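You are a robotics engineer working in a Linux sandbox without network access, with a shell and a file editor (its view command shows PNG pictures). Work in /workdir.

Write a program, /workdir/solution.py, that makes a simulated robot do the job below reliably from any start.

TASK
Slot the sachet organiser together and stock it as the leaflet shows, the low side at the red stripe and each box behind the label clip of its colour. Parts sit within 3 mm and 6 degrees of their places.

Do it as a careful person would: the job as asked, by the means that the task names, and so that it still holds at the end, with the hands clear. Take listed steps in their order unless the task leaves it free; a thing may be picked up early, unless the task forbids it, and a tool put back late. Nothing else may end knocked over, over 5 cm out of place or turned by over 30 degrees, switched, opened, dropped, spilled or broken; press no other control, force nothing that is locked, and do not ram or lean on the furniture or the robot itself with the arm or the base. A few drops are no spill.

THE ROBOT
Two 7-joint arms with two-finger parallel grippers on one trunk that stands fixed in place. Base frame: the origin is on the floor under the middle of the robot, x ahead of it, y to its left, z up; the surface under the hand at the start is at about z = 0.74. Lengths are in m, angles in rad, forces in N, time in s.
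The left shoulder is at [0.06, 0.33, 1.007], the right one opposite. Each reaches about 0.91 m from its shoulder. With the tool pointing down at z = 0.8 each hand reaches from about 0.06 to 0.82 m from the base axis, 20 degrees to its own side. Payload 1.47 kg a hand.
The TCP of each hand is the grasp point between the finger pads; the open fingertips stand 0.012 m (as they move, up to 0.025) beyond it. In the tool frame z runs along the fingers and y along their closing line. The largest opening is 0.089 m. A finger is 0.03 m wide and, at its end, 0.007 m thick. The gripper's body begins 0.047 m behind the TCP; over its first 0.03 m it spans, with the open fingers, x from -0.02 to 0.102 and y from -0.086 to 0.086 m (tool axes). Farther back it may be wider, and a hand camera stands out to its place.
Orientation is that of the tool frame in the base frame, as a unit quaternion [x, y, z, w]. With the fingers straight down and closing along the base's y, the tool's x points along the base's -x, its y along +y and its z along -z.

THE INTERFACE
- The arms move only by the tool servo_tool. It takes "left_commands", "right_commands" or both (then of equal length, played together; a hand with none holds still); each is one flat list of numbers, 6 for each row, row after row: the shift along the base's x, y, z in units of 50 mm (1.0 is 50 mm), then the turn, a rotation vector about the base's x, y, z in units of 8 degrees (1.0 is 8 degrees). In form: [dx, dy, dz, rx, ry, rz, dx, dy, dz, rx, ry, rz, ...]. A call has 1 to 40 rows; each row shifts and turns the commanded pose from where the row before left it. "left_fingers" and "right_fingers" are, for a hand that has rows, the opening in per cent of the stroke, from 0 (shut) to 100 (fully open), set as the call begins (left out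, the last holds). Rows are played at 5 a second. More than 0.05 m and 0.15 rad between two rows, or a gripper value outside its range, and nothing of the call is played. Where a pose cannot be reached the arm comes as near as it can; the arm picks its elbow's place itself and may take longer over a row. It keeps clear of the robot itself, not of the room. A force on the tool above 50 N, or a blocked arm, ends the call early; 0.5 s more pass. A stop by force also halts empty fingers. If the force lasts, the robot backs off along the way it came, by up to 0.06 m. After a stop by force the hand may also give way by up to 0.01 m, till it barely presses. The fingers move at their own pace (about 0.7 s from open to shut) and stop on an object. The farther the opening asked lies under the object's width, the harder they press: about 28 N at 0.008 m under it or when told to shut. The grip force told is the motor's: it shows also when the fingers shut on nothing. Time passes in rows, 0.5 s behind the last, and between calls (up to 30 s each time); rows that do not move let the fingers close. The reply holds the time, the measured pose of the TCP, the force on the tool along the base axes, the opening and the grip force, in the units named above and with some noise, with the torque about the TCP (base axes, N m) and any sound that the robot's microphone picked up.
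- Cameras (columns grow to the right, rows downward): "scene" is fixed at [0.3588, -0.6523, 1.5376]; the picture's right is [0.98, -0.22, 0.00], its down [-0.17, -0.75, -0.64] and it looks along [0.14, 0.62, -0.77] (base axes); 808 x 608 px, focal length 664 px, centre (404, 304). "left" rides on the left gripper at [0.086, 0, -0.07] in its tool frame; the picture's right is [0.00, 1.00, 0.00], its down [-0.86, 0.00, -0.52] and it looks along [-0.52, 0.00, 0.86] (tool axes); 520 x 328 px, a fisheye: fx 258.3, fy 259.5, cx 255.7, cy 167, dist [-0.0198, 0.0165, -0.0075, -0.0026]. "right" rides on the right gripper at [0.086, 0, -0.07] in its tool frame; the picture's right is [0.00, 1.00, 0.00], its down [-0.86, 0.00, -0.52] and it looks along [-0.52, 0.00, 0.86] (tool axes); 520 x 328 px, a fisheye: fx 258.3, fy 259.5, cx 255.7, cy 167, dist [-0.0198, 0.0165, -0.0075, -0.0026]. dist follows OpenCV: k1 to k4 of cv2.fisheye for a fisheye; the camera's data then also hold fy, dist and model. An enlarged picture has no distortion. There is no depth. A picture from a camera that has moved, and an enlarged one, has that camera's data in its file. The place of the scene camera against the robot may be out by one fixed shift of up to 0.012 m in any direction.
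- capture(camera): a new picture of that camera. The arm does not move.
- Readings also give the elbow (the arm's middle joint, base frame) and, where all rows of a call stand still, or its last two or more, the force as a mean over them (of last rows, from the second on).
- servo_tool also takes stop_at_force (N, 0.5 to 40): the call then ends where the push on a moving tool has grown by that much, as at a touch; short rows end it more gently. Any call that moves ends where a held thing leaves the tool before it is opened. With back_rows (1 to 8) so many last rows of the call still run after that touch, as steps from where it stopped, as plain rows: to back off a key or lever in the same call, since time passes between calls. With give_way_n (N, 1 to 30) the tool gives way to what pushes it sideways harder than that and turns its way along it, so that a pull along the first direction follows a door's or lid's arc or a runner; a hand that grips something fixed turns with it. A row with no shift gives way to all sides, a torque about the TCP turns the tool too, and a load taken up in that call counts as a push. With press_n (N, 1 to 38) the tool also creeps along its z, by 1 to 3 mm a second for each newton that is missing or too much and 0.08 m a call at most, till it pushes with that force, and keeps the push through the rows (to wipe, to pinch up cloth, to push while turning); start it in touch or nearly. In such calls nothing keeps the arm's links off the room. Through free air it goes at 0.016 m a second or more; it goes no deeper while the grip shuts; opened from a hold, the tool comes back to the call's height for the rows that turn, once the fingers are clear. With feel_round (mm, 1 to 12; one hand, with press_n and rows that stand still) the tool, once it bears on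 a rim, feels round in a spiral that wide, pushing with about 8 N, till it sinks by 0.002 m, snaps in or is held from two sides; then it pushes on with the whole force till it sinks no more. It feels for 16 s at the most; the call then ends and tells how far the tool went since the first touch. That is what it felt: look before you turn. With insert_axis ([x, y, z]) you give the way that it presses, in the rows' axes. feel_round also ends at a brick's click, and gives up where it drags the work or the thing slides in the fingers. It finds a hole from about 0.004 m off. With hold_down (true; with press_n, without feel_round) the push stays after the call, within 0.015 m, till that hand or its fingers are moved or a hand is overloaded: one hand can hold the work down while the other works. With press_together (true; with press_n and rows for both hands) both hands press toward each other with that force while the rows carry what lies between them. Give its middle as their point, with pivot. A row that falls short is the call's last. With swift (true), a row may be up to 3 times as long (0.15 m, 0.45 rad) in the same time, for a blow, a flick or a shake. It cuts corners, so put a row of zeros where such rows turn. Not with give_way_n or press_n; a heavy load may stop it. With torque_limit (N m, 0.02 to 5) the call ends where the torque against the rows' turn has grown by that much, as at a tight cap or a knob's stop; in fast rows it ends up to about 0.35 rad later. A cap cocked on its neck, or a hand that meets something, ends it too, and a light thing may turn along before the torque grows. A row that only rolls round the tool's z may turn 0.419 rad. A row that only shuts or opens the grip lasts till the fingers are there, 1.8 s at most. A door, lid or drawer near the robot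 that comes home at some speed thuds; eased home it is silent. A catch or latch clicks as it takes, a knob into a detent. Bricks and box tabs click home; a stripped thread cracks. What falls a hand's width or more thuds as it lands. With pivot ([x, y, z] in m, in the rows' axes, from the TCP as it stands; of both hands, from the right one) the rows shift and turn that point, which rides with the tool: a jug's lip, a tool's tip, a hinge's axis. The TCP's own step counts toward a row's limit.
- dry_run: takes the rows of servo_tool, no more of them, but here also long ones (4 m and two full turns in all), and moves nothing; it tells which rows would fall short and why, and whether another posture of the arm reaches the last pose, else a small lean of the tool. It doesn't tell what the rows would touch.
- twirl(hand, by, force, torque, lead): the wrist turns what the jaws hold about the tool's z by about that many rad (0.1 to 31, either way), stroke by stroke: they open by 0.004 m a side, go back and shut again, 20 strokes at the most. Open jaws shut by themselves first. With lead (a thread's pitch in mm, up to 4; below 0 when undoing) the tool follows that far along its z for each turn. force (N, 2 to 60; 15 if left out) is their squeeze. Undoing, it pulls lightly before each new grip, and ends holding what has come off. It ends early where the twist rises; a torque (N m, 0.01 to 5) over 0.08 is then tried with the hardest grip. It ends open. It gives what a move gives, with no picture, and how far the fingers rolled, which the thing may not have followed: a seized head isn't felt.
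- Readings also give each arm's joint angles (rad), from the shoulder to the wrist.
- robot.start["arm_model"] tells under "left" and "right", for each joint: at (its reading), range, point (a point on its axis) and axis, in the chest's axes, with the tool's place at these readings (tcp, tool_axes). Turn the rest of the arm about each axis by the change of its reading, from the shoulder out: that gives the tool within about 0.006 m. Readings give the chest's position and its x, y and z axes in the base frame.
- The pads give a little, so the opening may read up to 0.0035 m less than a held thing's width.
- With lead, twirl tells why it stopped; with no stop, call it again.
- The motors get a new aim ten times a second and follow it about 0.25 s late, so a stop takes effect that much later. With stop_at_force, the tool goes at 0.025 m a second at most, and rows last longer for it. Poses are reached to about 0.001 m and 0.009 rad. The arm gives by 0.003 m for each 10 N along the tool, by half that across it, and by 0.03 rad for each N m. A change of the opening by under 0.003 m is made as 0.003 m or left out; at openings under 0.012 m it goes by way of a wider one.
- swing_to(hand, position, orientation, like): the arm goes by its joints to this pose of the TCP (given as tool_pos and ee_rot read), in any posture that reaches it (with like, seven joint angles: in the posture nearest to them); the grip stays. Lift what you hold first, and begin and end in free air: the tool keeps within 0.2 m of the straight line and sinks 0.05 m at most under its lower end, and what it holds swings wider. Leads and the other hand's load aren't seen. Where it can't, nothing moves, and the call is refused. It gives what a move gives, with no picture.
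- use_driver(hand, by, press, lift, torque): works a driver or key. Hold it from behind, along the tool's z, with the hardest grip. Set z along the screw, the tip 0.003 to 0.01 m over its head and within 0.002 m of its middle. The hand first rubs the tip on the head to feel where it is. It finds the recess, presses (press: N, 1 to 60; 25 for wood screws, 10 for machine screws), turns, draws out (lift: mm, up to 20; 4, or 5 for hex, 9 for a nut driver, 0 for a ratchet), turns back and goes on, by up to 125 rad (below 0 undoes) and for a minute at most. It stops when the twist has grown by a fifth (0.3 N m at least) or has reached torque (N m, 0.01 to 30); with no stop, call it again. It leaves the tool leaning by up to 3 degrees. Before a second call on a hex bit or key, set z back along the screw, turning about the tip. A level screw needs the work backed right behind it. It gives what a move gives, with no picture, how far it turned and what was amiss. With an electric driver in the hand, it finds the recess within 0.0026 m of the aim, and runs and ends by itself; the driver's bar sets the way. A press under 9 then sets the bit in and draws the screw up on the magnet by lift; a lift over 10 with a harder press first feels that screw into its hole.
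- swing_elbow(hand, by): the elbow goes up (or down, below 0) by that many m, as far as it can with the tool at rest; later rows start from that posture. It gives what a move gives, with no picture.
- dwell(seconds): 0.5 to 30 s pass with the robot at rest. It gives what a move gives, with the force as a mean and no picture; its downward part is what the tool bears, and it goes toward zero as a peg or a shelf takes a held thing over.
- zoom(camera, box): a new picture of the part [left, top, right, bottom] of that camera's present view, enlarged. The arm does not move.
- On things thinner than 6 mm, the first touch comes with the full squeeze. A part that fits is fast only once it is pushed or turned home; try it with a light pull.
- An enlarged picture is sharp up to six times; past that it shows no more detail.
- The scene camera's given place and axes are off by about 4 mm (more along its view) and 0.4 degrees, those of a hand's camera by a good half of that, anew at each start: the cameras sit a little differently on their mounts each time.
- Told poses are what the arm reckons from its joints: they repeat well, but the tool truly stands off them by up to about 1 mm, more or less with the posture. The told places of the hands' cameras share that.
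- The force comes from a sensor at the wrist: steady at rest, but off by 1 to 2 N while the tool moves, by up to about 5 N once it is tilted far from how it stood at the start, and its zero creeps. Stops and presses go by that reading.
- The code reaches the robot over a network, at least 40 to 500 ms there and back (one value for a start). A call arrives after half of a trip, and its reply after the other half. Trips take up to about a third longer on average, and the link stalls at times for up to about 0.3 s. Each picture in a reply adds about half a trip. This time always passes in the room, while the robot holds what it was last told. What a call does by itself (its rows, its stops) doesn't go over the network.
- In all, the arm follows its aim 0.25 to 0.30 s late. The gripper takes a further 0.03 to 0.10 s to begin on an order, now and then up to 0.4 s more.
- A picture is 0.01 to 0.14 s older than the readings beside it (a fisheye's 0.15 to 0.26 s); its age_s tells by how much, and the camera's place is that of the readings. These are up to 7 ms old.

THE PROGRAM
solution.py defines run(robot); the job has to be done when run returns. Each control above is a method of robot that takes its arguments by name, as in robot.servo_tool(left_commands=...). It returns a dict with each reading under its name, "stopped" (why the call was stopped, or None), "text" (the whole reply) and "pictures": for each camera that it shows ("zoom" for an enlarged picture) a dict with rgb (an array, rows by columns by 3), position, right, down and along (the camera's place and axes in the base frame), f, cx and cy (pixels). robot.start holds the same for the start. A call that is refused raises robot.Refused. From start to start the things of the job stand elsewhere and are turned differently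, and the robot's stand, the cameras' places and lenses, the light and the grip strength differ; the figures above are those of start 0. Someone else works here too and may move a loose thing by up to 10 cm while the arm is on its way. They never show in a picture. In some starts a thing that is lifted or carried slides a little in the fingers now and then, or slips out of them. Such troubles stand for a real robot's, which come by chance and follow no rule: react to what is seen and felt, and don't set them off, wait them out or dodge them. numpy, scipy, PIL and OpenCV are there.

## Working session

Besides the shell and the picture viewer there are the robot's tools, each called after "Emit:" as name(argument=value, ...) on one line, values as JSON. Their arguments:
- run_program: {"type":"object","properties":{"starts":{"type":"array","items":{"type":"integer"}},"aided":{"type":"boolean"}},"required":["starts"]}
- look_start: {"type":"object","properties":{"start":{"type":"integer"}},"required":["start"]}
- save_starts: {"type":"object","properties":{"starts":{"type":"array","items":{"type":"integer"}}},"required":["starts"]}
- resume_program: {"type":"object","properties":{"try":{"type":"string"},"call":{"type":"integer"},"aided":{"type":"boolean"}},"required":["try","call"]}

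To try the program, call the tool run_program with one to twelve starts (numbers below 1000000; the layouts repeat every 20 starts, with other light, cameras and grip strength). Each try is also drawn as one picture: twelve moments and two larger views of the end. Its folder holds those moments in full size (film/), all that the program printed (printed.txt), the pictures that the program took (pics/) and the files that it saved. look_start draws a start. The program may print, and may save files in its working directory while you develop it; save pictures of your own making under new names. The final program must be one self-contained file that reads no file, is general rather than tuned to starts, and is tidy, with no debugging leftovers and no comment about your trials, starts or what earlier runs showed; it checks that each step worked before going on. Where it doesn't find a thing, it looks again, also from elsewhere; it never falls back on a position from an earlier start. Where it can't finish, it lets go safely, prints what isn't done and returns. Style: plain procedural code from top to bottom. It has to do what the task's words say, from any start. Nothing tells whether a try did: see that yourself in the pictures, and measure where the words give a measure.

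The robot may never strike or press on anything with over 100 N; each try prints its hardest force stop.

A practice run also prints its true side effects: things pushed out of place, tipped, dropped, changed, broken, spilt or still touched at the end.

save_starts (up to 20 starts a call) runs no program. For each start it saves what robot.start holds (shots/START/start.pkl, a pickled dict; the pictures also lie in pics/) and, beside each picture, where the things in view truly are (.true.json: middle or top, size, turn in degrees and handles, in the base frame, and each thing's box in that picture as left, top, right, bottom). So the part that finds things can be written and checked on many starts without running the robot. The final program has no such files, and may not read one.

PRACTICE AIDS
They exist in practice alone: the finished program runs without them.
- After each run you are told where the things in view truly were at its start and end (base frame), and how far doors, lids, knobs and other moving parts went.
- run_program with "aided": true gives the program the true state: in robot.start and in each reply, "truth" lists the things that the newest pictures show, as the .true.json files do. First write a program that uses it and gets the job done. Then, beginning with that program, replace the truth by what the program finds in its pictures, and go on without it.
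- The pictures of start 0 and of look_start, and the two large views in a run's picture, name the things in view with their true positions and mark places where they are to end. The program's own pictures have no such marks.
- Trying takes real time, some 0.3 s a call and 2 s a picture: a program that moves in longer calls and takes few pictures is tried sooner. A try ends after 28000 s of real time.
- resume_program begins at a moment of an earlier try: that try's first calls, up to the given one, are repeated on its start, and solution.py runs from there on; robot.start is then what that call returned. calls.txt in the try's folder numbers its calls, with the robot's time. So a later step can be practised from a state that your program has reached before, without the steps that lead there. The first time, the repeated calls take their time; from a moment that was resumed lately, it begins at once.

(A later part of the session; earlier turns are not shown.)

```bash
cd /workdir; cat dev/p4_vision.py dev/p4b*.py
```

```text
# ---------------------------------------------------------------- pictures

AHEAD = (106, 154, 406, 156)
WIDE = (96, 163, 416, 165)


def as_view(hand, picture, tool, opening):
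    told = np.eye(4)
    told[:3] = np.column_stack([picture[key] for key in ("right", "down", "along", "position")])
    smooth = cv2.GaussianBlur(picture["rgb"].astype(np.float32), (0, 0), 0.9)
    slopes = [cv2.Sobel(smooth, -1, dx, 1 - dx) / 8 for dx in (1, 0)]
    grain = np.median(np.linalg.norm(slopes[0], axis=2))
    faint = 3 * grain + 0.015 * cv2.blur(smooth.mean(2), (9, 9))
    steep = np.linalg.norm(slopes, axis=(0, 3)) > faint
    return SimpleNamespace(
        hand=hand, told=told, f=picture["f"], centre=np.array([picture["cx"], picture["cy"]]) - 0.5,
        smooth=smooth, slopes=slopes, faint=faint, striped=cv2.blur(np.float32(steep), (11, 11)) > 0.6, masks={},
        gripper=SimpleNamespace(pose=tool, model=gripper_model(round(opening / MM))), opening=opening)


def take_view(job, hand, box=AHEAD):
    picture = job.robot.zoom(camera=hand, box=list(box))["pictures"]["zoom"]
    return as_view(hand, picture, tool_pose(job, hand), opening_of(job, hand))


def camera_of(job, view):
    return view.told @ job.mounts[view.hand]


def project(job, view, points):
    local = apply(inverse(camera_of(job, view)), points)
    return view.centre + view.f * local[..., :2] / np.maximum(local[..., 2:], 5 * MM)


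def sample(image, pixels):
    return cv2.remap(image, pixels.astype(np.float32), None, cv2.INTER_LINEAR)


def in_sight(job, view, points, things):
    """Which points lie inside the picture with neither a thing nor the gripper before them."""
    eye, pixels = camera_of(job, view)[:3, 3], project(job, view, points)
    seen = np.all((pixels > 3) & (pixels < np.array(view.faint.shape[::-1]) - 4), 1)
    for thing in things:
        local, planes = inverse(thing.pose), thing.model.pieces
        start, middle = apply(local, eye), thing.model.corners.mean(0)
        rays = apply(local, points) - start
        behind = seen & (np.linalg.norm(np.cross(unit(rays), middle - start), axis=1) < thing.model.radius)
        outside = (planes[..., :3] @ start + planes[..., 3])[..., None] + (-MM if thing is view.gripper else 0.1 * MM)
        rate = planes[..., :3] @ rays[behind].T + 1e-12
        enter = np.where(rate < 0, -outside / rate, -np.inf).max(1)
        leave = np.where(rate > 0, -outside / rate, np.inf).min(1)
        seen[behind] = ~np.any((enter > 0) & (enter < np.minimum(leave, 1)), 0)
    return seen


def silhouette(job, view, things, grow=0):
    mask = np.zeros(view.faint.shape, np.uint8)
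    for thing in things:
        for corners in apply(thing.pose, thing.model.corners).reshape(-1, 8, 3):
            if apply(inverse(camera_of(job, view)), corners)[:, 2].min() > 5 * MM:
                cv2.fillConvexPoly(mask, cv2.convexHull(project(job, view, corners).round().astype(np.int32)), 1)
    return cv2.dilate(mask, np.ones((2 * grow + 1,) * 2, np.uint8)) > 0


# ---------------------------------------------------------------- finding things by colour

# Ranges of hue (degrees), with the saturation that belongs to a patch and the one that makes it sure.
COLOURS = {"pink": (-50, 1, 0.1, 0.25), "red": (1, 24, 0.22, 0.42), "brown": (24, 57, 0.17, 0.22),
           "wood": (47, 68, 0.25, 0.3), "yellow": (64, 100, 0.35, 0.55), "green": (108, 160, 0.12, 0.32),
           "blue": (-145, -95, 0.12, 0.3)}
TABLE_TINT = np.array([0.05, 0.14])
CELL = 2.5 * MM
GRID = np.stack(np.meshgrid(np.arange(0.12, 1.0, CELL), np.arange(-0.85, 0.85, CELL)), -1)


def colour_ratios(view):
    return -np.diff(np.log(view.smooth + 4), axis=2)


def colour_cast(views):
    """The tint of a camera, judged from the table that fills most of these views."""
    return np.median([colour_ratios(view)[view.smooth[..., 0] > np.median(view.smooth[..., 0])][:10 ** 5]
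                      for view in views], (0, 1)) - TABLE_TINT


def colour_mask(job, view, colour):
    a, b = np.moveaxis(colour_ratios(view) - job.casts[view.hand], 2, 0)
    if colour == "grey":
        return (np.abs(a) < 0.12) & (b > -0.25) & (b < 0.04)
    low, high, pale, sure = COLOURS[colour]
    hue = np.arctan2(b, a) / DEG
    depth = np.hypot(a, b) * (hue > low) * (hue <= high) * (view.smooth.max(2) > 18)
    labels = cv2.connectedComponents(cv2.morphologyEx(np.uint8(depth > pale), cv2.MORPH_CLOSE, np.ones((5, 5))))[1]
    return np.isin(labels, labels[cv2.erode(np.uint8(depth > sure), np.ones((3, 3))) > 0])


def evidence(job, view, colour, known, sachets):
    """The pixels that show the colour, and all that could: not hidden, nor on the stripes of any sachets."""
    if colour not in view.masks:
        view.masks[colour] = colour_mask(job, view, colour)
    free = ~silhouette(job, view, [view.gripper, *known], 1)
    return np.dstack([free & view.masks[colour], free & (view.masks[colour] | ~(view.striped & sachets))])


def footprints(job, views, colour, heights, known, sachets=False):
    """For each cell of the table, how much of the colour the views show over it at each of the heights."""
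    counts = np.zeros((len(heights), *GRID.shape))
    for view in views:
        layers = np.float32(evidence(job, view, colour, known, sachets))
        for count, height in zip(counts, heights):
            count += sample(layers, project(job, view, np.insert(GRID, 2, TABLE + height, 2)))
    return (counts[..., 0] / np.maximum(counts[..., 1], 1)).astype(np.float32)


def best_places(maps, size, yaws):
    """The poses at which rectangles best cover the colour of their maps, given as (map, middle, sides)."""
    half = int(np.hypot(*size) / 2 / CELL) + 9
    cells = np.stack(np.meshgrid(*[np.arange(-half, half + 1) * CELL] * 2), -1)
    scores = np.zeros((len(yaws), *GRID.shape[:2]), np.float32)
    for cover, middle, sides in maps:
        solid = cv2.morphologyEx(cover, cv2.MORPH_CLOSE, np.ones((int(min(*sides, 0.04) / CELL) | 1,) * 2))
        for score, yaw in zip(scores, yaws):
            beyond = (np.abs(cells @ turn(z=yaw)[:2, :2] - middle) - np.array(sides) / 2).max(2)
            inner, ring = np.clip(0.5 - beyond / CELL, 0, 1), (beyond > CELL) & (beyond < 6 * CELL)
            score += cv2.filter2D(solid, -1, inner / inner.sum() - ring / ring.sum()) / len(maps)
    best, places = scores.max(0), []
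    enough = max(0.6 * best.max(), 0.08)
    while len(places) < 3 and best.max() > enough:
        row, column = np.unravel_index(best.argmax(), best.shape)
        places.append(shift(*GRID[row, column], TABLE) @ turn(z=yaws[scores[:, row, column].argmax()]))
        best[np.linalg.norm(GRID - GRID[row, column], axis=2) < max(size) / 2] = 0
    return places


# ---------------------------------------------------------------- fitting models to edges

def edge_profiles(job, view, members, others, reach):
    """For the members' visible edge points: the picture's edges along each normal, within the reach."""
    points = np.concatenate([apply(thing.pose, thing.model.points) for thing in members])
    directions = np.concatenate([thing.model.directions @ thing.pose[:3, :3].T for thing in members])
    seen = in_sight(job, view, points, members + others + [view.gripper] * (members[0].kind != "pads"))
    points, directions = points[seen], directions[seen]
    if len(points) < 4:
        return None
    pixels = project(job, view, points)
    rates = np.stack([project(job, view, points + 1e-4 * axis) - pixels for axis in np.eye(3)], 2) / 1e-4
    along = np.einsum("nij,nj->ni", rates, directions)
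    tangents = unit(along)
    normals = tangents[:, ::-1] * (1, -1)
    pull = np.einsum("ni,nij->nj", normals, rates)
    scale = np.linalg.norm(pull, axis=1)
    half = int(min(reach * scale.max(), 120)) + 3
    line = pixels[:, None] + normals[:, None] * np.arange(-half, half + 1)[:, None]
    slopes = np.mean([[sample(slope, line + side * tangents[:, None]) for slope in view.slopes]
                      for side in (-1.5, 0, 1.5)], 0)
    across, lengthwise = (np.linalg.norm(np.einsum("inmc,ni->nmc", slopes, way), axis=2)
                          for way in (normals, tangents))
    before, after = np.roll(across, 1, 1), np.roll(across, -1, 1)
    strength = np.maximum(across - lengthwise, 0) ** 2 * (across > before) * (across >= after)
    strength = strength / (strength + sample(view.faint, line) ** 2 + 1e-6)
    vertex = np.clip((after - before) / np.maximum(4 * across - 2 * before - 2 * after, 1e-6), -0.5, 0.5)
    return SimpleNamespace(view=view, points=points, pull=pull, scale=scale, strength=strength,
                           offsets=np.arange(-half, half + 1) + vertex, weight=np.linalg.norm(along, axis=1) / scale)


def motion(profile, frame):
    """How many pixels each edge point moves along its normal for a nudge in the given frame."""
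    lever = np.cross(profile.points - frame[:3, 3], profile.pull)
    return np.hstack([profile.pull @ frame[:3, :3], lever @ frame[:3, :3]])


def best_nudge(profiles, frame, spread, radius):
    """Tries all nudges within the spread, a millimetre or so apart, for the one that lies on most edges."""
    steps = np.repeat([1.2 * MM, min(1.2 * MM / radius, 4 * DEG)], 3)
    trials = np.array(list(product(*[np.arange(-n, n + 1) for n in (spread / steps).astype(int)]))) * steps
    scores = -0.01 * (np.sum((trials / (spread + 1e-9)) ** 2, 1))
    total = sum(profile.weight.sum() for profile in profiles)
    stride = int(total / 500) + 1
    for profile in profiles:
        width = 2 * int(0.6 * MM * np.median(profile.scale) + 0.5) + 1
        near = cv2.blur(cv2.dilate(profile.strength, np.ones((1, width))), (3, 1))
        near[:, [0, -1]] = 0
        for row, rate, weight in zip(near[::stride], motion(profile, frame)[::stride], profile.weight[::stride]):
            scores += row.take((trials @ rate + len(row) / 2).astype(int), mode="clip") * weight * stride / total
    return trials[scores.argmax()]


def matches(profile, expected, tolerance):
    """The offset of the best edge near the expected one for each point, and a weight for it."""
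    pixels = np.maximum(tolerance * profile.scale, 1.0)[:, None]
    merit = profile.strength * np.exp(-0.5 * ((profile.offsets - expected[:, None]) / pixels) ** 2)
    best = np.arange(len(merit)), merit.argmax(1)
    return profile.offsets[best], merit[best] * profile.weight


def settle(profiles, rates, prior, expected=None):
    """Least squares on the nearest edges: the nudge, and the share of edges that bear out its worst shift."""
    expected = expected or [np.zeros(len(rate)) for rate in rates]
    scaled = np.vstack(rates) * prior
    for tolerance in np.array([1, 1, 0.7, 0.7, 0.5, 0.5, 0.4, 0.4]) * MM:
        offsets, weights = np.hstack([matches(*pair, tolerance) for pair in zip(profiles, expected)])
        step = prior * np.linalg.solve((scaled.T * weights) @ scaled + 4 * np.eye(len(prior)),
                                       scaled.T @ (weights * offsets))
        expected = [rate @ step for rate in rates]
    telling = scaled[:, :3][:, prior[:3] >= prior[:3].max()] ** 2
    whole = np.hstack([profile.weight for profile in profiles])
    return step, np.min((weights @ telling) / (whole @ telling + 1e-9))


def fit(job, views, members, others, spread, frame=None):
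    """The move within the spread that lays the members on the views' edges, and how well they lie there."""
    frame = members[0].pose if frame is None else frame
    radius = max(np.linalg.norm(apply(inverse(frame) @ m.pose, m.model.corners), axis=1).max() for m in members)
    change, support = np.eye(4), 0.0
    for reach in (np.linalg.norm(spread[:3]) + radius * spread[3:].max(), 3 * MM, 2 * MM):
        moved = [placed(member, change @ member.pose) for member in members]
        profiles = [p for p in (edge_profiles(job, view, moved, others, reach) for view in views) if p]
        if not profiles:
            return change, 0.0
        here = change @ frame
        if reach > 3 * MM:
            step = best_nudge(profiles, here, spread, radius)
        else:
            step, support = settle(profiles, [motion(profile, here) for profile in profiles], spread)
        change = here @ nudge(step) @ inverse(frame)
    return change, support


def level(distance, degrees):
    """The spread of a thing that can only slide and turn on its support."""
    return np.array([distance * MM, distance * MM, 0, 0, 0, degrees * DEG])


def fit_seams(job, views, box, others):
    """How well white seams stand out in the views when a standing box is slid onto them, and its pose there."""
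    height, rows = BOXES[box.kind][1:]
    seams = np.array(list(product(np.linspace(-25, 25, 26), np.linspace(-16.5, 16.5, rows), [height]))) * MM
    steps = np.array(list(product(range(-10, 11), range(-10, 11), [0], [0], [0], range(-4, 5)))) * level(0.6, 2)
    poses, contrasts = box.pose @ nudges(steps), []
    for view in views:
        seen = seams[in_sight(job, view, apply(box.pose, seams), [view.gripper, *others])]
        if len(seen):
            points = [np.insert(seen + (0, y * MM / (rows - 1), 0), 3, 1, 1) for y in (0, -16.5, 16.5)]
            on, *off = (sample(view.smooth.min(2), project(job, view, row @ poses[:, :3].swapaxes(1, 2)))
                        for row in points)
            contrasts.append(np.tanh(2 * (on - np.mean(off, 0)) / (on + 10)))
    scores = np.hstack([np.zeros((len(poses), 1)), *contrasts]).mean(1)
    return max(scores.max(), 0) ** 2, poses[scores.argmax()]


def calibrate(job, hand, views, base):
    """Finds how a hand's camera really sits from its views of the base and of its own finger pads."""
    prior = np.array([8 * MM, 8 * MM, 0, 0, 0, 3 * DEG] + [3 * MM] * 3 + [0.05 * DEG] * 3)
    sights = []
    for view in views:
        pads = SimpleNamespace(kind="pads", pose=view.gripper.pose, model=pads_model(view.opening))
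        for thing, spread in ((base, [10, 10, 4, 0, 0, 3 * DEG / MM]), (pads, [5, 5, 5, 0, 0, 0])):
            change = fit(job, [view], [thing], [], np.array(spread) * MM)[0]
            sights.append((view, thing, difference(thing.pose, change @ thing.pose)))
    for reach in (14 * MM, 2 * MM):
        profiles, rates, expected = [], [], []
        for view, thing, offset in sights:
            profile = edge_profiles(job, view, [thing], [], reach)
            if profile:
                own = motion(profile, thing.pose)
                profiles.append(profile)
                rates.append(np.hstack([own * (thing is base), -motion(profile, camera_of(job, view))]))
                expected.append(own @ offset * (reach > 2 * MM))
        step, support = settle(profiles, rates, prior, expected)
        base.pose, job.mounts[hand] = base.pose @ nudge(step[:6]), job.mounts[hand] @ nudge(step[6:])
    return support


# ---------------------------------------------------------------- knowing where things are

NOWHERE = shift(9, 0, TABLE)
SURE = 0.3
BOARDS = ("base", "rail rack", "wall rack")

# In shade pink can pass for red, and red or yellow for brown, but not the other way round.
PLAINEST_FIRST = ("blue", "green", "yellow", "pink", "red", "brown")


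def all_things():
    things = [new_thing(name, name, NOWHERE) for name in BOARDS]
    things += [new_thing(name, kind, NOWHERE @ place, rack) for rack in RACKS for name, kind, place in RACKS[rack]]
    for colour in PLAINEST_FIRST:
        things.append(new_thing(f"{colour} box", "tall box" if colour in BACK_ROW else "short box", NOWHERE))
    things += [new_thing(f"{colour} clip", "clip", NOWHERE) for colour in PLAINEST_FIRST]
    return {thing.name: thing for thing in things}


def colour_of(thing):
    return "grey" if thing.kind == "base" else "wood" if thing.kind in RACKS else thing.name.split()[0]


def colour_share(job, views, thing, others):
    """How much of the thing's outline in the views is filled with its colour; plates have none to go by."""
    if thing.kind in PLATES:
        return 1.0
    hits, pixels = sum(evidence(job, view, colour_of(thing), others, thing.kind in BOXES)
                       [silhouette(job, view, [thing])].sum(0) for view in views)
    return hits / (pixels + 20)


def guesses(job, views, thing, others):
    """The poses on the table at which the views show something of the thing's colour and size."""
    *size, height = np.ptp(thing.model.corners, axis=0)
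    if thing.kind == "base":
        grey, red = (footprints(job, views, colour, [height], others)[0] for colour in ("grey", "red"))
        return best_places([(grey, (0, 0), size), (red, (0, -0.075), (0.2, 0.006))], size, np.arange(0, 360, 4) * DEG)
    if thing.kind in RACKS:
        cover = footprints(job, views, "wood", [height], others)[0]
        return [place @ turn(z=yaw) @ shift(y=y * MM) for yaw in np.arange(4) * np.pi / 2 for y in (0, -30, 30)
                for place in best_places([(cover, (0, 0), size)], size, np.arange(0, 180, 6) * DEG)]
    low, high = footprints(job, views, colour_of(thing), [2 * MM, 0.8 * height], others, thing.kind in BOXES)
    maps = [(low, (0, 0), size), (np.minimum(low, high), (0, 0), size)]
    return [place @ turn(z=yaw * DEG) for yaw in ((0,) if thing.kind == "clip" else (0, 45, 90, 135))
            for place in best_places(maps, size, np.arange(0, 180, 10) * DEG)]


def try_pose(job, views, members, others, pose):
    """Fits a thing with its load from the given pose on: how sure the result is, and its pose."""
    start = pose @ inverse(members[0].pose)
    moved = [placed(member, start @ member.pose) for member in members]
    spread = level(18, 9) if members[0].kind in BOARDS else level(14, 23)
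    change, support = fit(job, views, moved, others, spread, shift(*pose[:3, 3]) @ turn(z=heading(pose)))
    for member in moved:
        member.pose = change @ member.pose
    return support * min(colour_share(job, views, moved[0], others + moved[1:]) / 0.7, 1), moved[0].pose


def stands(thing):
    return thing.kind not in PLATES and thing.pose[2, 2] > 0.99 and thing.pose[2, 3] < TABLE + 3 * MM


def standing_pose(job, views, thing):
    """The pose that fits the views best if the thing has at most been pushed about, and how sure it is."""
    members = [thing, *load_of(job, thing.name)]
    others = all_but(job, members)
    best = try_pose(job, views, members, others, thing.pose)
    if best[0] < SURE + 0.2 and stands(thing):
        tries = [try_pose(job, views, members, others, pose) for pose in guesses(job, views, thing, others)]
        best = surest([best, *(find for find in tries if find[0] > 1.25 * best[0])])
    return best


def surest(finds):
    return max(finds, key=lambda find: find[0])


def relocate(job, thing, pose):
    for part in load_of(job, thing.name):
        part.pose = pose @ inverse(thing.pose) @ part.pose
    thing.pose = pose


def locate(job, views, thing):
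    """Looks for a thing where it was, and else anywhere in the views; tells whether it was found."""
    merit, pose = standing_pose(job, views, thing)
    found = merit > (SURE - 0.1 if near(thing.pose, pose, 5 * MM, 5) else SURE)
    if found:
        relocate(job, thing, pose)
    return found


# ---------------------------------------------------------------- finding a part that may lie any way up

WAYS = 8
FLIPS = nudges(np.pi * np.eye(6)[3:])

# The rounds of the search: the blur in pixels, and how many poses take part.
SCHEDULE = ((10, 3000), (7, 1500), (5, 700), (3, 300), (2, 150), (1.2, 80))

# Shapes with the edges that tell which way up a part lies.
OUTLINES = {"clip": slotted_clip_model(), **{kind: box_model(*sizes[:2], 2) for kind, sizes in BOXES.items()}}


def free(kind, distance):
    """The spread of a part that may shift and turn any way, so that its ends move by about that many mm."""
    x, y, z = np.ptp(MODELS[kind].corners, axis=0) / 2
    return distance * MM / np.r_[1, 1, 1, np.hypot([y, x, x], [z, z, y])]


def strange_edges(job, view, known):
    """For each direction, how far each pixel is from such an edge that no known thing accounts for."""
    dx, dy = (slope / view.faint[..., None] for slope in view.slopes)
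    edges = cv2.Canny(np.int16(100 * dx), np.int16(100 * dy), 70, 140, L2gradient=True) > 0
    doubled = np.arctan2(-2 * dot(dx, dy), dot(dy, dy) - dot(dx, dx))
    points = np.concatenate([apply(thing.pose, thing.model.points) for thing in known])
    columns, rows = project(job, view, points[in_sight(job, view, points, known)]).round().astype(int).T
    explained = np.zeros(edges.shape, np.uint8)
    explained[rows, columns] = 1
    edges &= (cv2.dilate(explained, np.ones((5, 5))) == 0) & ~silhouette(job, view, [view.gripper], 2)
    return np.array([cv2.distanceTransform(np.uint8(~edges | (np.abs(wrap(doubled - way)) > 35 * DEG)), cv2.DIST_L2, 3)
                     for way in np.arange(WAYS) * 2 * np.pi / WAYS])


def score_maps(edges, colour, blur):
    """How much each pixel speaks for an edge of each direction, beyond what is usual round it."""
    maps = np.exp(-0.5 * (edges / blur) ** 2)
    maps = np.array([layer - cv2.blur(layer, (int(8 * blur) + 15,) * 2) for layer in maps])
    maps += 0.3 * np.exp(-0.5 * (np.clip(colour - 3, 0, 99) / (blur + 3)) ** 2)
    maps[:, [0, -1]] = maps[:, :, [0, -1]] = 0
    return maps


def scores_of(job, views, maps, points, directions, poses):
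    """How well edge points lie on the views' maps in each of many poses."""
    scores = np.zeros(len(poses))
    for view, layers in zip(views, maps):
        local = np.float32(inverse(camera_of(job, view)) @ poses)[:, :3].transpose(1, 0, 2)
        x, y, z = local[..., :3] @ np.float32(points.T) + local[..., 3:]
        dx, dy, dz = local[..., :3] @ np.float32(directions.T)
        way = np.rint(np.arctan2(dy * z - y * dz, dx * z - x * dz) * np.float32(WAYS / np.pi)).astype(np.int32) % WAYS
        row, column = (np.clip(view.f * offset / z + np.float32(centre + 0.5), 0, size - 1).astype(np.int32)
                       for offset, centre, size in zip((y, x), view.centre[::-1], layers.shape[1:]))
        scores += layers[way, row, column].mean(1)
    return scores / len(views)


def lowest(poses, corners):
    return (poses[:, 2, :3] @ corners.T).min(1) + poses[:, 2, 3]


def random_poses(rng, part, spread, count):
    """Poses of a part's middle round its last place: at rest or tilted, on the table, on a board or higher up."""
    tilts = rng.normal(size=(count, 6)) * rng.choice([0, 0.2, 0.6], (count, 1)) * (0, 0, 0, 1, 1, 0)
    spins = rng.normal(size=(count, 6)) * (0, 0, 0, 0, 0, 9)
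    poses = nudges(spins) @ nudges(tilts) @ rng.choice(rests(part.kind), count)
    poses[:, :2, 3] = middle_pose(part)[:2, 3] + rng.normal(size=(count, 2)) * spread
    floors = np.choose(rng.integers(3, size=count), [0, BASE_TOP * MM, rng.uniform(0, 0.1, count)])
    poses[:, 2, 3] += TABLE + floors - lowest(poses, part.model.corners - middle_of(part.kind))
    return poses


def namesakes(job, part):
    return [thing for thing in all_but(job, [part]) if colour_of(thing) == colour_of(part)]


def colour_gaps(job, view, part):
    """How far each pixel is from the part's colour."""
    if part.kind in PLATES:
        return np.full(view.faint.shape, 99)
    own = evidence(job, view, colour_of(part), namesakes(job, part), False)[..., 0]
    return cv2.distanceTransform(np.uint8(~own), cv2.DIST_L2, 3)


def likely_poses(job, views, part, spread):
    """Lets the best of many random poses climb to the views' edges, from coarse to fine; gives scores and poses."""
    rng, place, middle = np.random.default_rng(len(views)), middle_pose(part), middle_of(part.kind)
    clues = [(strange_edges(job, view, all_but(job, [part])), colour_gaps(job, view, part)) for view in views]
    boards = [job.things[name].model.hulls[0] @ inverse(job.things[name].pose) for name in BOARDS]
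    shape = OUTLINES.get(part.kind, part.model)
    some = np.linspace(0, len(shape.points) - 1, 100).astype(int)
    points, directions = shape.points[some] - middle, shape.directions[some]

    def rate(poses):
        sunk = np.maximum(TABLE - MM - lowest(poses, shape.corners - middle), 0)
        sunk += np.maximum(shape.corners[:, 1].max() - 2 * MM - gaps(poses[:, :3, 3], boards).min(0), 0) * 3
        far = np.maximum(np.linalg.norm(poses[:, :2, 3] - place[:2, 3], axis=1) - 2.5 * spread, 0)
        return scores_of(job, views, maps, points, directions, poses) - 10 * sunk - 3 * far

    poses = np.array([place, *random_poses(rng, part, spread, 60000)])
    for blur, count in SCHEDULE:
        maps = [score_maps(*pair, blur) for pair in clues]
        poses = np.concatenate([poses, *[poses[:count // 6] @ flip for flip in FLIPS]])
        scores = np.concatenate([rate(batch) for batch in np.array_split(poses, len(poses) // 3000 + 1)])
        best = np.argsort(-scores)[:count]
        poses, scores = poses[best], scores[best]
        for _ in range(20 + 6000 // count):
            steps = rng.normal(size=(count, 6)) * rng.choice([0.2, 0.6], (count, 1)) * free(part.kind, blur)
            trials = poses @ nudges(steps)
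            rated = rate(trials)
            poses[rated > scores], scores = trials[rated > scores], np.maximum(rated, scores)
        poses, scores = poses[np.argsort(-scores)], np.sort(scores)[::-1]
    return [(scores[i], poses[i]) for i in range(count) if not any(near(poses[i], a, 4 * MM, 10) for a in poses[:i])]


def fallen_pose(job, views, part, spread):
    """The pose round the part's last place that fits the views best, and how sure it is."""
    known, finds = all_but(job, [part]), []
    for name in open_seats(job, STEPS[-2] | STEPS[-1]) if part.kind in BOXES else ():
        merit, pose = fit_seams(job, views, placed(part, goals_for(job, name)[0]), known)
        finds.append((2 * merit * (merit > SURE), pose))
    for score, pose in likely_poses(job, views, part, spread)[:8]:
        trial = placed(part, pose @ shift(*-middle_of(part.kind)))
        trial.model = OUTLINES["clip"] if part.kind == "clip" else part.model
        change, support = fit(job, views, [trial], known, free(part.kind, 2.4), pose)
        trial.pose = change @ trial.pose
        seen = np.mean([in_sight(job, view, apply(trial.pose, trial.model.points), [trial, *known]) for view in views])
        merit = score + (support - SURE) * seen + 0.15 * (part.kind in PLATES)
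        finds.append((merit * min(colour_share(job, views, trial, namesakes(job, part)) / 0.2, 1), trial.pose))
    return surest(finds)
```

```bash
cd /workdir; cat dev/p5*.py
```

```text
# ---------------------------------------------------------------- looking

# How surely a search has to find a thing to end at once, and to be believed at all.
PLAIN, FAINT = 0.43, 0.25


def require(condition, trouble):
    if not condition:
        raise RuntimeError(trouble)


def survey(job, x=0.44):
    """Views of the whole table from high up."""
    views = []
    for hand in HANDS:
        for y, lean in ((0.44, 42), (0.44, 24), (0.13, 24), (0.13, 42)):
            go_to(job, hand, shift(x, SIDES[hand] * y, 1.12) @ pointing_down(0, lean * DEG))
            views.append(take_view(job, hand, WIDE))
    return views


def nearer_hand(pose):
    return "left" if pose[1, 3] > 0 else "right"


def circle(job, hand, place, away, slant=0):
    """Views of a place from three sides, with the tool that far away and slanting by some degrees."""
    way, views = place[:3, 3] - SHOULDERS[hand], []
    for yaw in np.arctan2(way[1], way[0]) + np.array([-110, 0, 110]) * DEG:
        tool = shift(*place[:3, 3]) @ pointing_down(yaw, -slant * DEG) @ shift(0.35 * away - 0.055, 0, -away)
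        go_to(job, hand, eased(hand, tool, place))
        if opening_of(job, hand) < 0.9 * STROKE:
            set_fingers(job, hand, STROKE)
        views.append(take_view(job, hand))
    return views


def watch_round(job, views, part):
    """Notes where the loose parts round a part have gone, if the views plainly show that they were moved."""
    for other in load_of(job, None):
        if other.kind not in BOARDS and other is not part and distance(other.pose, part.pose) < 0.24:
            merit, pose = standing_pose(job, views, other)
            if merit > SURE + 0.2 and 0.02 < distance(pose, other.pose) < 0.13:
                other.pose = pose


def look_closely(job, thing, fallen, slant):
    """Looks round a thing's place, where it may stand or else have fallen; tells how surely it was found."""
    hand = nearer_hand(thing.pose)
    views = circle(job, hand, thing.pose, 0.28, slant)
    if not fallen and locate(job, views, thing):
        return 1
    if thing.kind in BOARDS:
        return 0
    for name in BOARDS:
        if distance(job.things[name].pose, thing.pose) < 0.22:
            locate(job, views, job.things[name])
    merit, thing.pose = fallen_pose(job, views, thing, 0.06)
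    if merit > FAINT - 0.05:
        views += circle(job, hand, middle_pose(thing), 0.18, -10 if over_base(job, thing) else 25)
        merit, thing.pose = fallen_pose(job, views, thing, 0.02)
        watch_round(job, views, thing)
    return merit


def search(job, thing, fallen=False):
    """Looks closely round a thing's last place, and then at whatever resembles it from three rows of viewpoints."""
    thing.carrier, last, finds = None, thing.pose, [(0, thing.pose)]
    for row, slant in ((None, 10), (None, -12), (0.44, 10), (0.52, 10), (0.36, 0)):
        relocate(job, thing, last)
        if row:
            views = survey(job, row)
            anyhow = thing.kind in PLATES or (fallen and row != 0.52)
            merit, pose = fallen_pose(job, views, thing, 0.15) if anyhow else standing_pose(job, views, thing)
            relocate(job, thing, pose)
        if thing.pose[0, 3] < 1:
            finds.append((look_closely(job, thing, fallen, slant), thing.pose))
            if finds[-1][0] > PLAIN:
                break
    merit, pose = surest(finds)
    require(merit > FAINT, f"the {thing.name} isn't to be found")
    relocate(job, thing, pose)
    if thing.kind not in BOARDS:
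        take_stock(job, thing)


def take_stock(job, part):
    """Counts a part as seated if it is near enough to a seat of its own; the limit widens a little with each try.

    Nothing centres a box in its cell, so it has to be nearer still as long as it is easy to put right.
    """
    part.carrier, limit = None, (2.5 + part.tries / 2) * MM
    if part.kind in BOXES and part.tries < 2 and costs_at(job, part, part.pose).min() < 12:
        limit = 2.3 * MM
    for name in open_seats(job, STEPS[0] if part.kind == "wall" else [part.name]):
        part.pose = next((goal for goal in goals_for(job, name) if near(part.pose, goal, limit, 5)), part.pose)
    if over_base(job, part):
        part.carrier = "base"


def get_bearings(job):
    """Finds the base, learns from it how the cameras sit, and then finds all the other things."""
    base, views = job.things["base"], survey(job)
    for hand in HANDS:
        job.casts[hand] = colour_cast([view for view in views if view.hand == hand])
    if not locate(job, views, base):
        search(job, base)
    for hand in HANDS[::-1]:
        for _ in range(3):
            close = circle(job, hand, base.pose, 0.185)
            locate(job, close[1:2], base)
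            if calibrate(job, hand, close, base) > SURE:
                break
            job.mounts[hand] = np.eye(4)
            search(job, base)
    loose = [thing for thing in all_but(job, [base]) if not thing.carrier]
    for thing in [thing for thing in loose if not locate(job, views, thing)]:
        search(job, thing)


# ---------------------------------------------------------------- picking and putting

MOST_SLIDE = 15 * MM


def support_of(job, thing):
    return job.things.get(thing.carrier, thing)


def holds(job, plan):
    return plan.grip.width * 0.7 < opening_of(job, plan.hand) < plan.grip.width * 1.1 + 1.5 * MM


def held_pose(job, plan):
    return tool_pose(job, plan.hand) @ inverse(plan.grip.pose)


def close_on(job, plan, path, opening):
    """Goes along the path with open fingers and shuts them; tells whether they hold the part."""
    if follow(job, plan.hand, path, force=5):
        set_fingers(job, plan.hand, 0)
        if holds(job, plan):
            plan.part.carrier = job.hand = plan.hand
            return True
        set_fingers(job, plan.hand, opening)
    return False


def pick(job, plan):
    """Takes a last look at the part and grips it; tells whether the hand now holds it."""
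    part, hand, grip, expected = plan.part, plan.hand, plan.grip, plan.part.pose
    go_to(job, hand, expected @ grip.pose @ shift(z=-0.09))
    views = [take_view(job, hand)]
    if not locate(job, views, support_of(job, part)):
        search(job, support_of(job, part))
        if not near(expected, part.pose, 3 * MM, 5):
            return False
        go_to(job, hand, part.pose @ grip.pose @ shift(z=-0.09))
    watch_round(job, views, part)
    tool, solids = part.pose @ grip.pose, obstacles(job, part, part.pose)
    opening = max(np.linspace(grip.opening, grip.width + 2 * LEAST_PLAY, 5),
                  key=lambda opening: min(room_for(tool, opening, solids), (opening - grip.width) / 4, 2 * MM))
    if not near(expected, part.pose, 8 * MM, 12) or room_for(tool, opening, solids) < -2 * MM:
        return False
    ready = tool @ shift(z=-0.05)
    move(job, hand, eased(hand, at_height(ready, job.aims[hand][2, 3])), opening)
    if close_on(job, plan, [ready, tool], opening):
        return True
    part.misses.append(tool)
    move(job, hand, ready)
    search(job, part, fallen=True)
    return False


def hand_over(job, plan):
    """Holds the part out for the other hand; tells whether that has taken it."""
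    part, giver, taker, grip = plan.part, plan.hand, plan.then.hand, plan.then.grip
    carry(job, giver, part, plan.grip.pose, plan.goal @ plan.grip.pose)
    if not (holds(job, plan) and move(job, giver, plan.goal @ plan.grip.pose)):
        return False
    part.pose, ready = plan.goal, plan.goal @ grip.pose @ shift(z=-0.08)
    swing(job, taker, eased(taker, shift(0, 0.15 * SIDES[taker], 0.04) @ ready))
    follow(job, taker, [shift(z=0.04) @ ready, ready], grip.opening)
    fingers = SimpleNamespace(pose=job.aims[giver], model=gripper_model(round(opening_of(job, giver) / MM)))
    spread = np.array([8 * MM, 4 * MM, 10 * MM, DEG, 3 * DEG, DEG])
    change, support = fit(job, [take_view(job, taker)], [part], [fingers], spread)
    tool = (change if support > SURE else shift()) @ plan.goal @ grip.pose
    taken = holds(job, plan) and close_on(job, plan.then, [tool @ shift(z=-0.05), tool], grip.opening)
    if taken:
        set_fingers(job, giver, plan.grip.opening)
    leaver = giver if taken else taker
    back = job.aims[leaver] @ shift(z=-0.08)
    follow(job, leaver, [back, eased(leaver, shift(0, 0.15 * SIDES[leaver], 0.04) @ back)])
    park(job, leaver)
    return taken


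def sight(job, plan, board):
    plan.part.pose = held_pose(job, plan)
    return locate(job, [take_view(job, plan.hand)], board)


def line_up(job, plan, board, seat):
    """Carries the held part to just over a seat, as seen from high up and then from close by."""
    part, hand, grip = plan.part, plan.hand, plan.grip.pose
    for _ in range(4):
        expected = board.pose
        carry(job, hand, part, grip, expected @ seat @ grip)
        if not holds(job, plan):
            return False
        if not sight(job, plan, board):
            move(job, hand, eased(hand, shift(z=0.15) @ job.aims[hand]))
            sight(job, plan, board)
        elif near(expected, board.pose, 10 * MM, 5):
            hover = eased(hand, shift(z=ENTRY[part.kind] + 0.02) @ board.pose @ seat @ grip)
            above = eased(hand, at_height(hover, job.aims[hand][2, 3]))
            if follow(job, hand, [above, hover], force=8) and sight(job, plan, board):
                return holds(job, plan)
    return False


def height_over(job, plan, goal):
    return held_pose(job, plan)[2, 3] - goal[2, 3]


def lower(job, plan, goal, entry):
    """Lowers the held part from the height of entry on until it bears on something."""
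    hand, tool = plan.hand, goal @ plan.grip.pose
    path = [eased(hand, shift(z=entry + 0.015) @ tool), shift(z=entry + 5 * MM) @ tool, shift(z=2 * MM) @ tool]
    follow(job, hand, path, force=7)
    if holds(job, plan):
        press(job, hand, height_over(job, plan, goal), press_n=6)


def insert(job, plan, goal):
    """Lowers the held part into its seat, feeling round if it stops too high; tells whether it is in.

    A part that has slid down in the fingers stops high too, but is then held from two sides.
    """
    kind = plan.part.kind
    shallow, slide = ENTRY[kind] < 0.02, MOST_SLIDE / (2 if kind == "clip" else 1)
    lower(job, plan, goal, ENTRY[kind])
    if height_over(job, plan, goal) < (2.5 * MM if shallow else slide):
        return True
    if kind in BOXES or not holds(job, plan):
        return False
    press(job, plan.hand, press_n=8, feel_round=5)
    held_in = "two sides" in str(job.reply["stopped"])
    press(job, plan.hand, height_over(job, plan, goal), press_n=6)
    return height_over(job, plan, goal) < (2.5 * MM if shallow and not held_in else slide)


def let_go(job, plan, carrier, pose):
    set_fingers(job, plan.hand, max(opening_of(job, plan.hand) + 5 * MM, 16 * MM))
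    plan.part.carrier, plan.part.pose, plan.part.checked = carrier, pose, False
    rise(job, plan.hand)


def put(job, plan, board, seat):
    """Sets the held part into a seat on a board; tells whether it went in."""
    for attempt in range(2):
        there = not attempt and near(held_pose(job, plan), board.pose @ seat, 8 * MM, 10)
        if (there or line_up(job, plan, board, seat)) and insert(job, plan, board.pose @ seat) and holds(job, plan):
            let_go(job, plan, board.name, board.pose @ seat)
            return True
        if not holds(job, plan):
            return False
    plan.part.misses.append(board.pose @ seat @ plan.grip.pose)
    return False


def set_down(job, plan, pose):
    """Stands the held part on the table, unless something is in the way."""
    carry(job, plan.hand, plan.part, plan.grip.pose, pose @ plan.grip.pose)
    plan.part.pose = pose
    watch_round(job, [take_view(job, plan.hand)], plan.part)
    if holds(job, plan) and gap(apply(pose, plan.part.model.points), obstacles(job, plan.part, pose)) > 0:
        move(job, plan.hand, shift(z=0.03) @ pose @ plan.grip.pose, force=7)
        lower(job, plan, pose, 0)
    if holds(job, plan) and height_over(job, plan, pose) < MOST_SLIDE:
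        let_go(job, plan, None, pose)
        plan.part.tries = 0


def recover(job, plan):
    """Deals with a part that didn't get where the plan was to leave it: sets it down, or finds where it fell."""
    part = plan.part
    if holds(job, plan):
        poses = [place @ rest for place in free_places(job, part) for rest in rests(part.kind)
                 if rest[2, 2] > held_pose(job, plan)[2, 2] - 0.7]
        set_down(job, plan, min(poses, key=lambda pose: table_costs(job, part, pose)[plan.choice] - 9 * pose[2, 2]))
    if part.carrier:
        part.pose = held_pose(job, plan)
        part.carrier, part.pose = None, shift(*middle_pose(part)[:2, 3], TABLE)
        set_fingers(job, plan.hand, min(plan.grip.opening + 0.01, STROKE))
        for other in load_of(job, "base"):
            other.checked &= other.kind not in ("clip", "header") or distance(other.pose, part.pose) > 0.2
        search(job, part, fallen=True)
    else:
        search(job, job.things["base"])


def carry_out(job, plan):
    """Tries to follow a plan, and ends with empty hands."""
    plan.part.tries += 1
    board = None if plan.way == "by table" else plan.board
    seat = board and inverse(board.pose) @ (plan.then if plan.way == "by hand" else plan).goal
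    if not pick(job, plan):
        return
    try:
        if plan.way == "by hand" and hand_over(job, plan):
            plan = plan.then
        if plan.way == "by table":
            set_down(job, plan, plan.goal)
        elif plan.way == "directly":
            put(job, plan, board, seat)
    finally:
        if plan.part.carrier in HANDS:
            recover(job, plan)


# ---------------------------------------------------------------- the job

MOST_MOVES = 70


def measure(job, views, part):
    """Whether the views show a part about where it was put, and its pose there."""
    if part.kind in BOXES:
        support, pose = fit_seams(job, views, part, all_but(job, [part]))
        return support > SURE, pose
    change, support = fit(job, views, [part], all_but(job, [part]), level(6, 6) + (0, 0, 10 * MM, 0, 0, 0))
    return support > SURE + (0.2 if part.kind == "clip" else 0.1), change @ part.pose


def inspect(job):
    """Checks from three sides that the newly seated parts sit right; any that doesn't counts as loose again."""
    base = job.things["base"]
    views = circle(job, nearer_hand(base.pose), base.pose @ shift(z=0.07), 0.2)
    if not locate(job, views, base):
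        search(job, base)
    for part in load_of(job, "base"):
        if not part.checked:
            shown, pose = measure(job, views, part)
            if shown:
                part.pose = pose
                take_stock(job, part)
            else:
                search(job, part, fallen=True)
            part.checked = True


def assemble(job):
    """Works on the first step of the leaflet that isn't complete, and inspects it once it is."""
    for _ in range(MOST_MOVES):
        step = next((step for step in STEPS if open_seats(job, step)), None)
        if step is None:
            return
        plan = next((plan for plan in next_plans(job, step) if plan.cost < np.inf), None)
        require(plan, "no hand can bring the next part to its place")
        carry_out(job, plan)
        if not open_seats(job, step):
            inspect(job)
    require(not open_seats(job, SEATS), "too many moves have failed")


def run(robot):
    job = SimpleNamespace(robot=robot, reply=robot.start, things=all_things(), hand="left",
                          aims={}, casts={}, mounts={hand: np.eye(4) for hand in HANDS})
    job.aims = {hand: tool_pose(job, hand) for hand in HANDS}
    try:
        get_bearings(job)
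        assemble(job)
        print("The organiser is slotted together and stocked.")
    except (RuntimeError, robot.Refused) as trouble:
        print(f"Stopped, because {trouble}. Not done:", ", ".join(open_seats(job, SEATS)))
    for hand in HANDS:
        park(job, hand)
```

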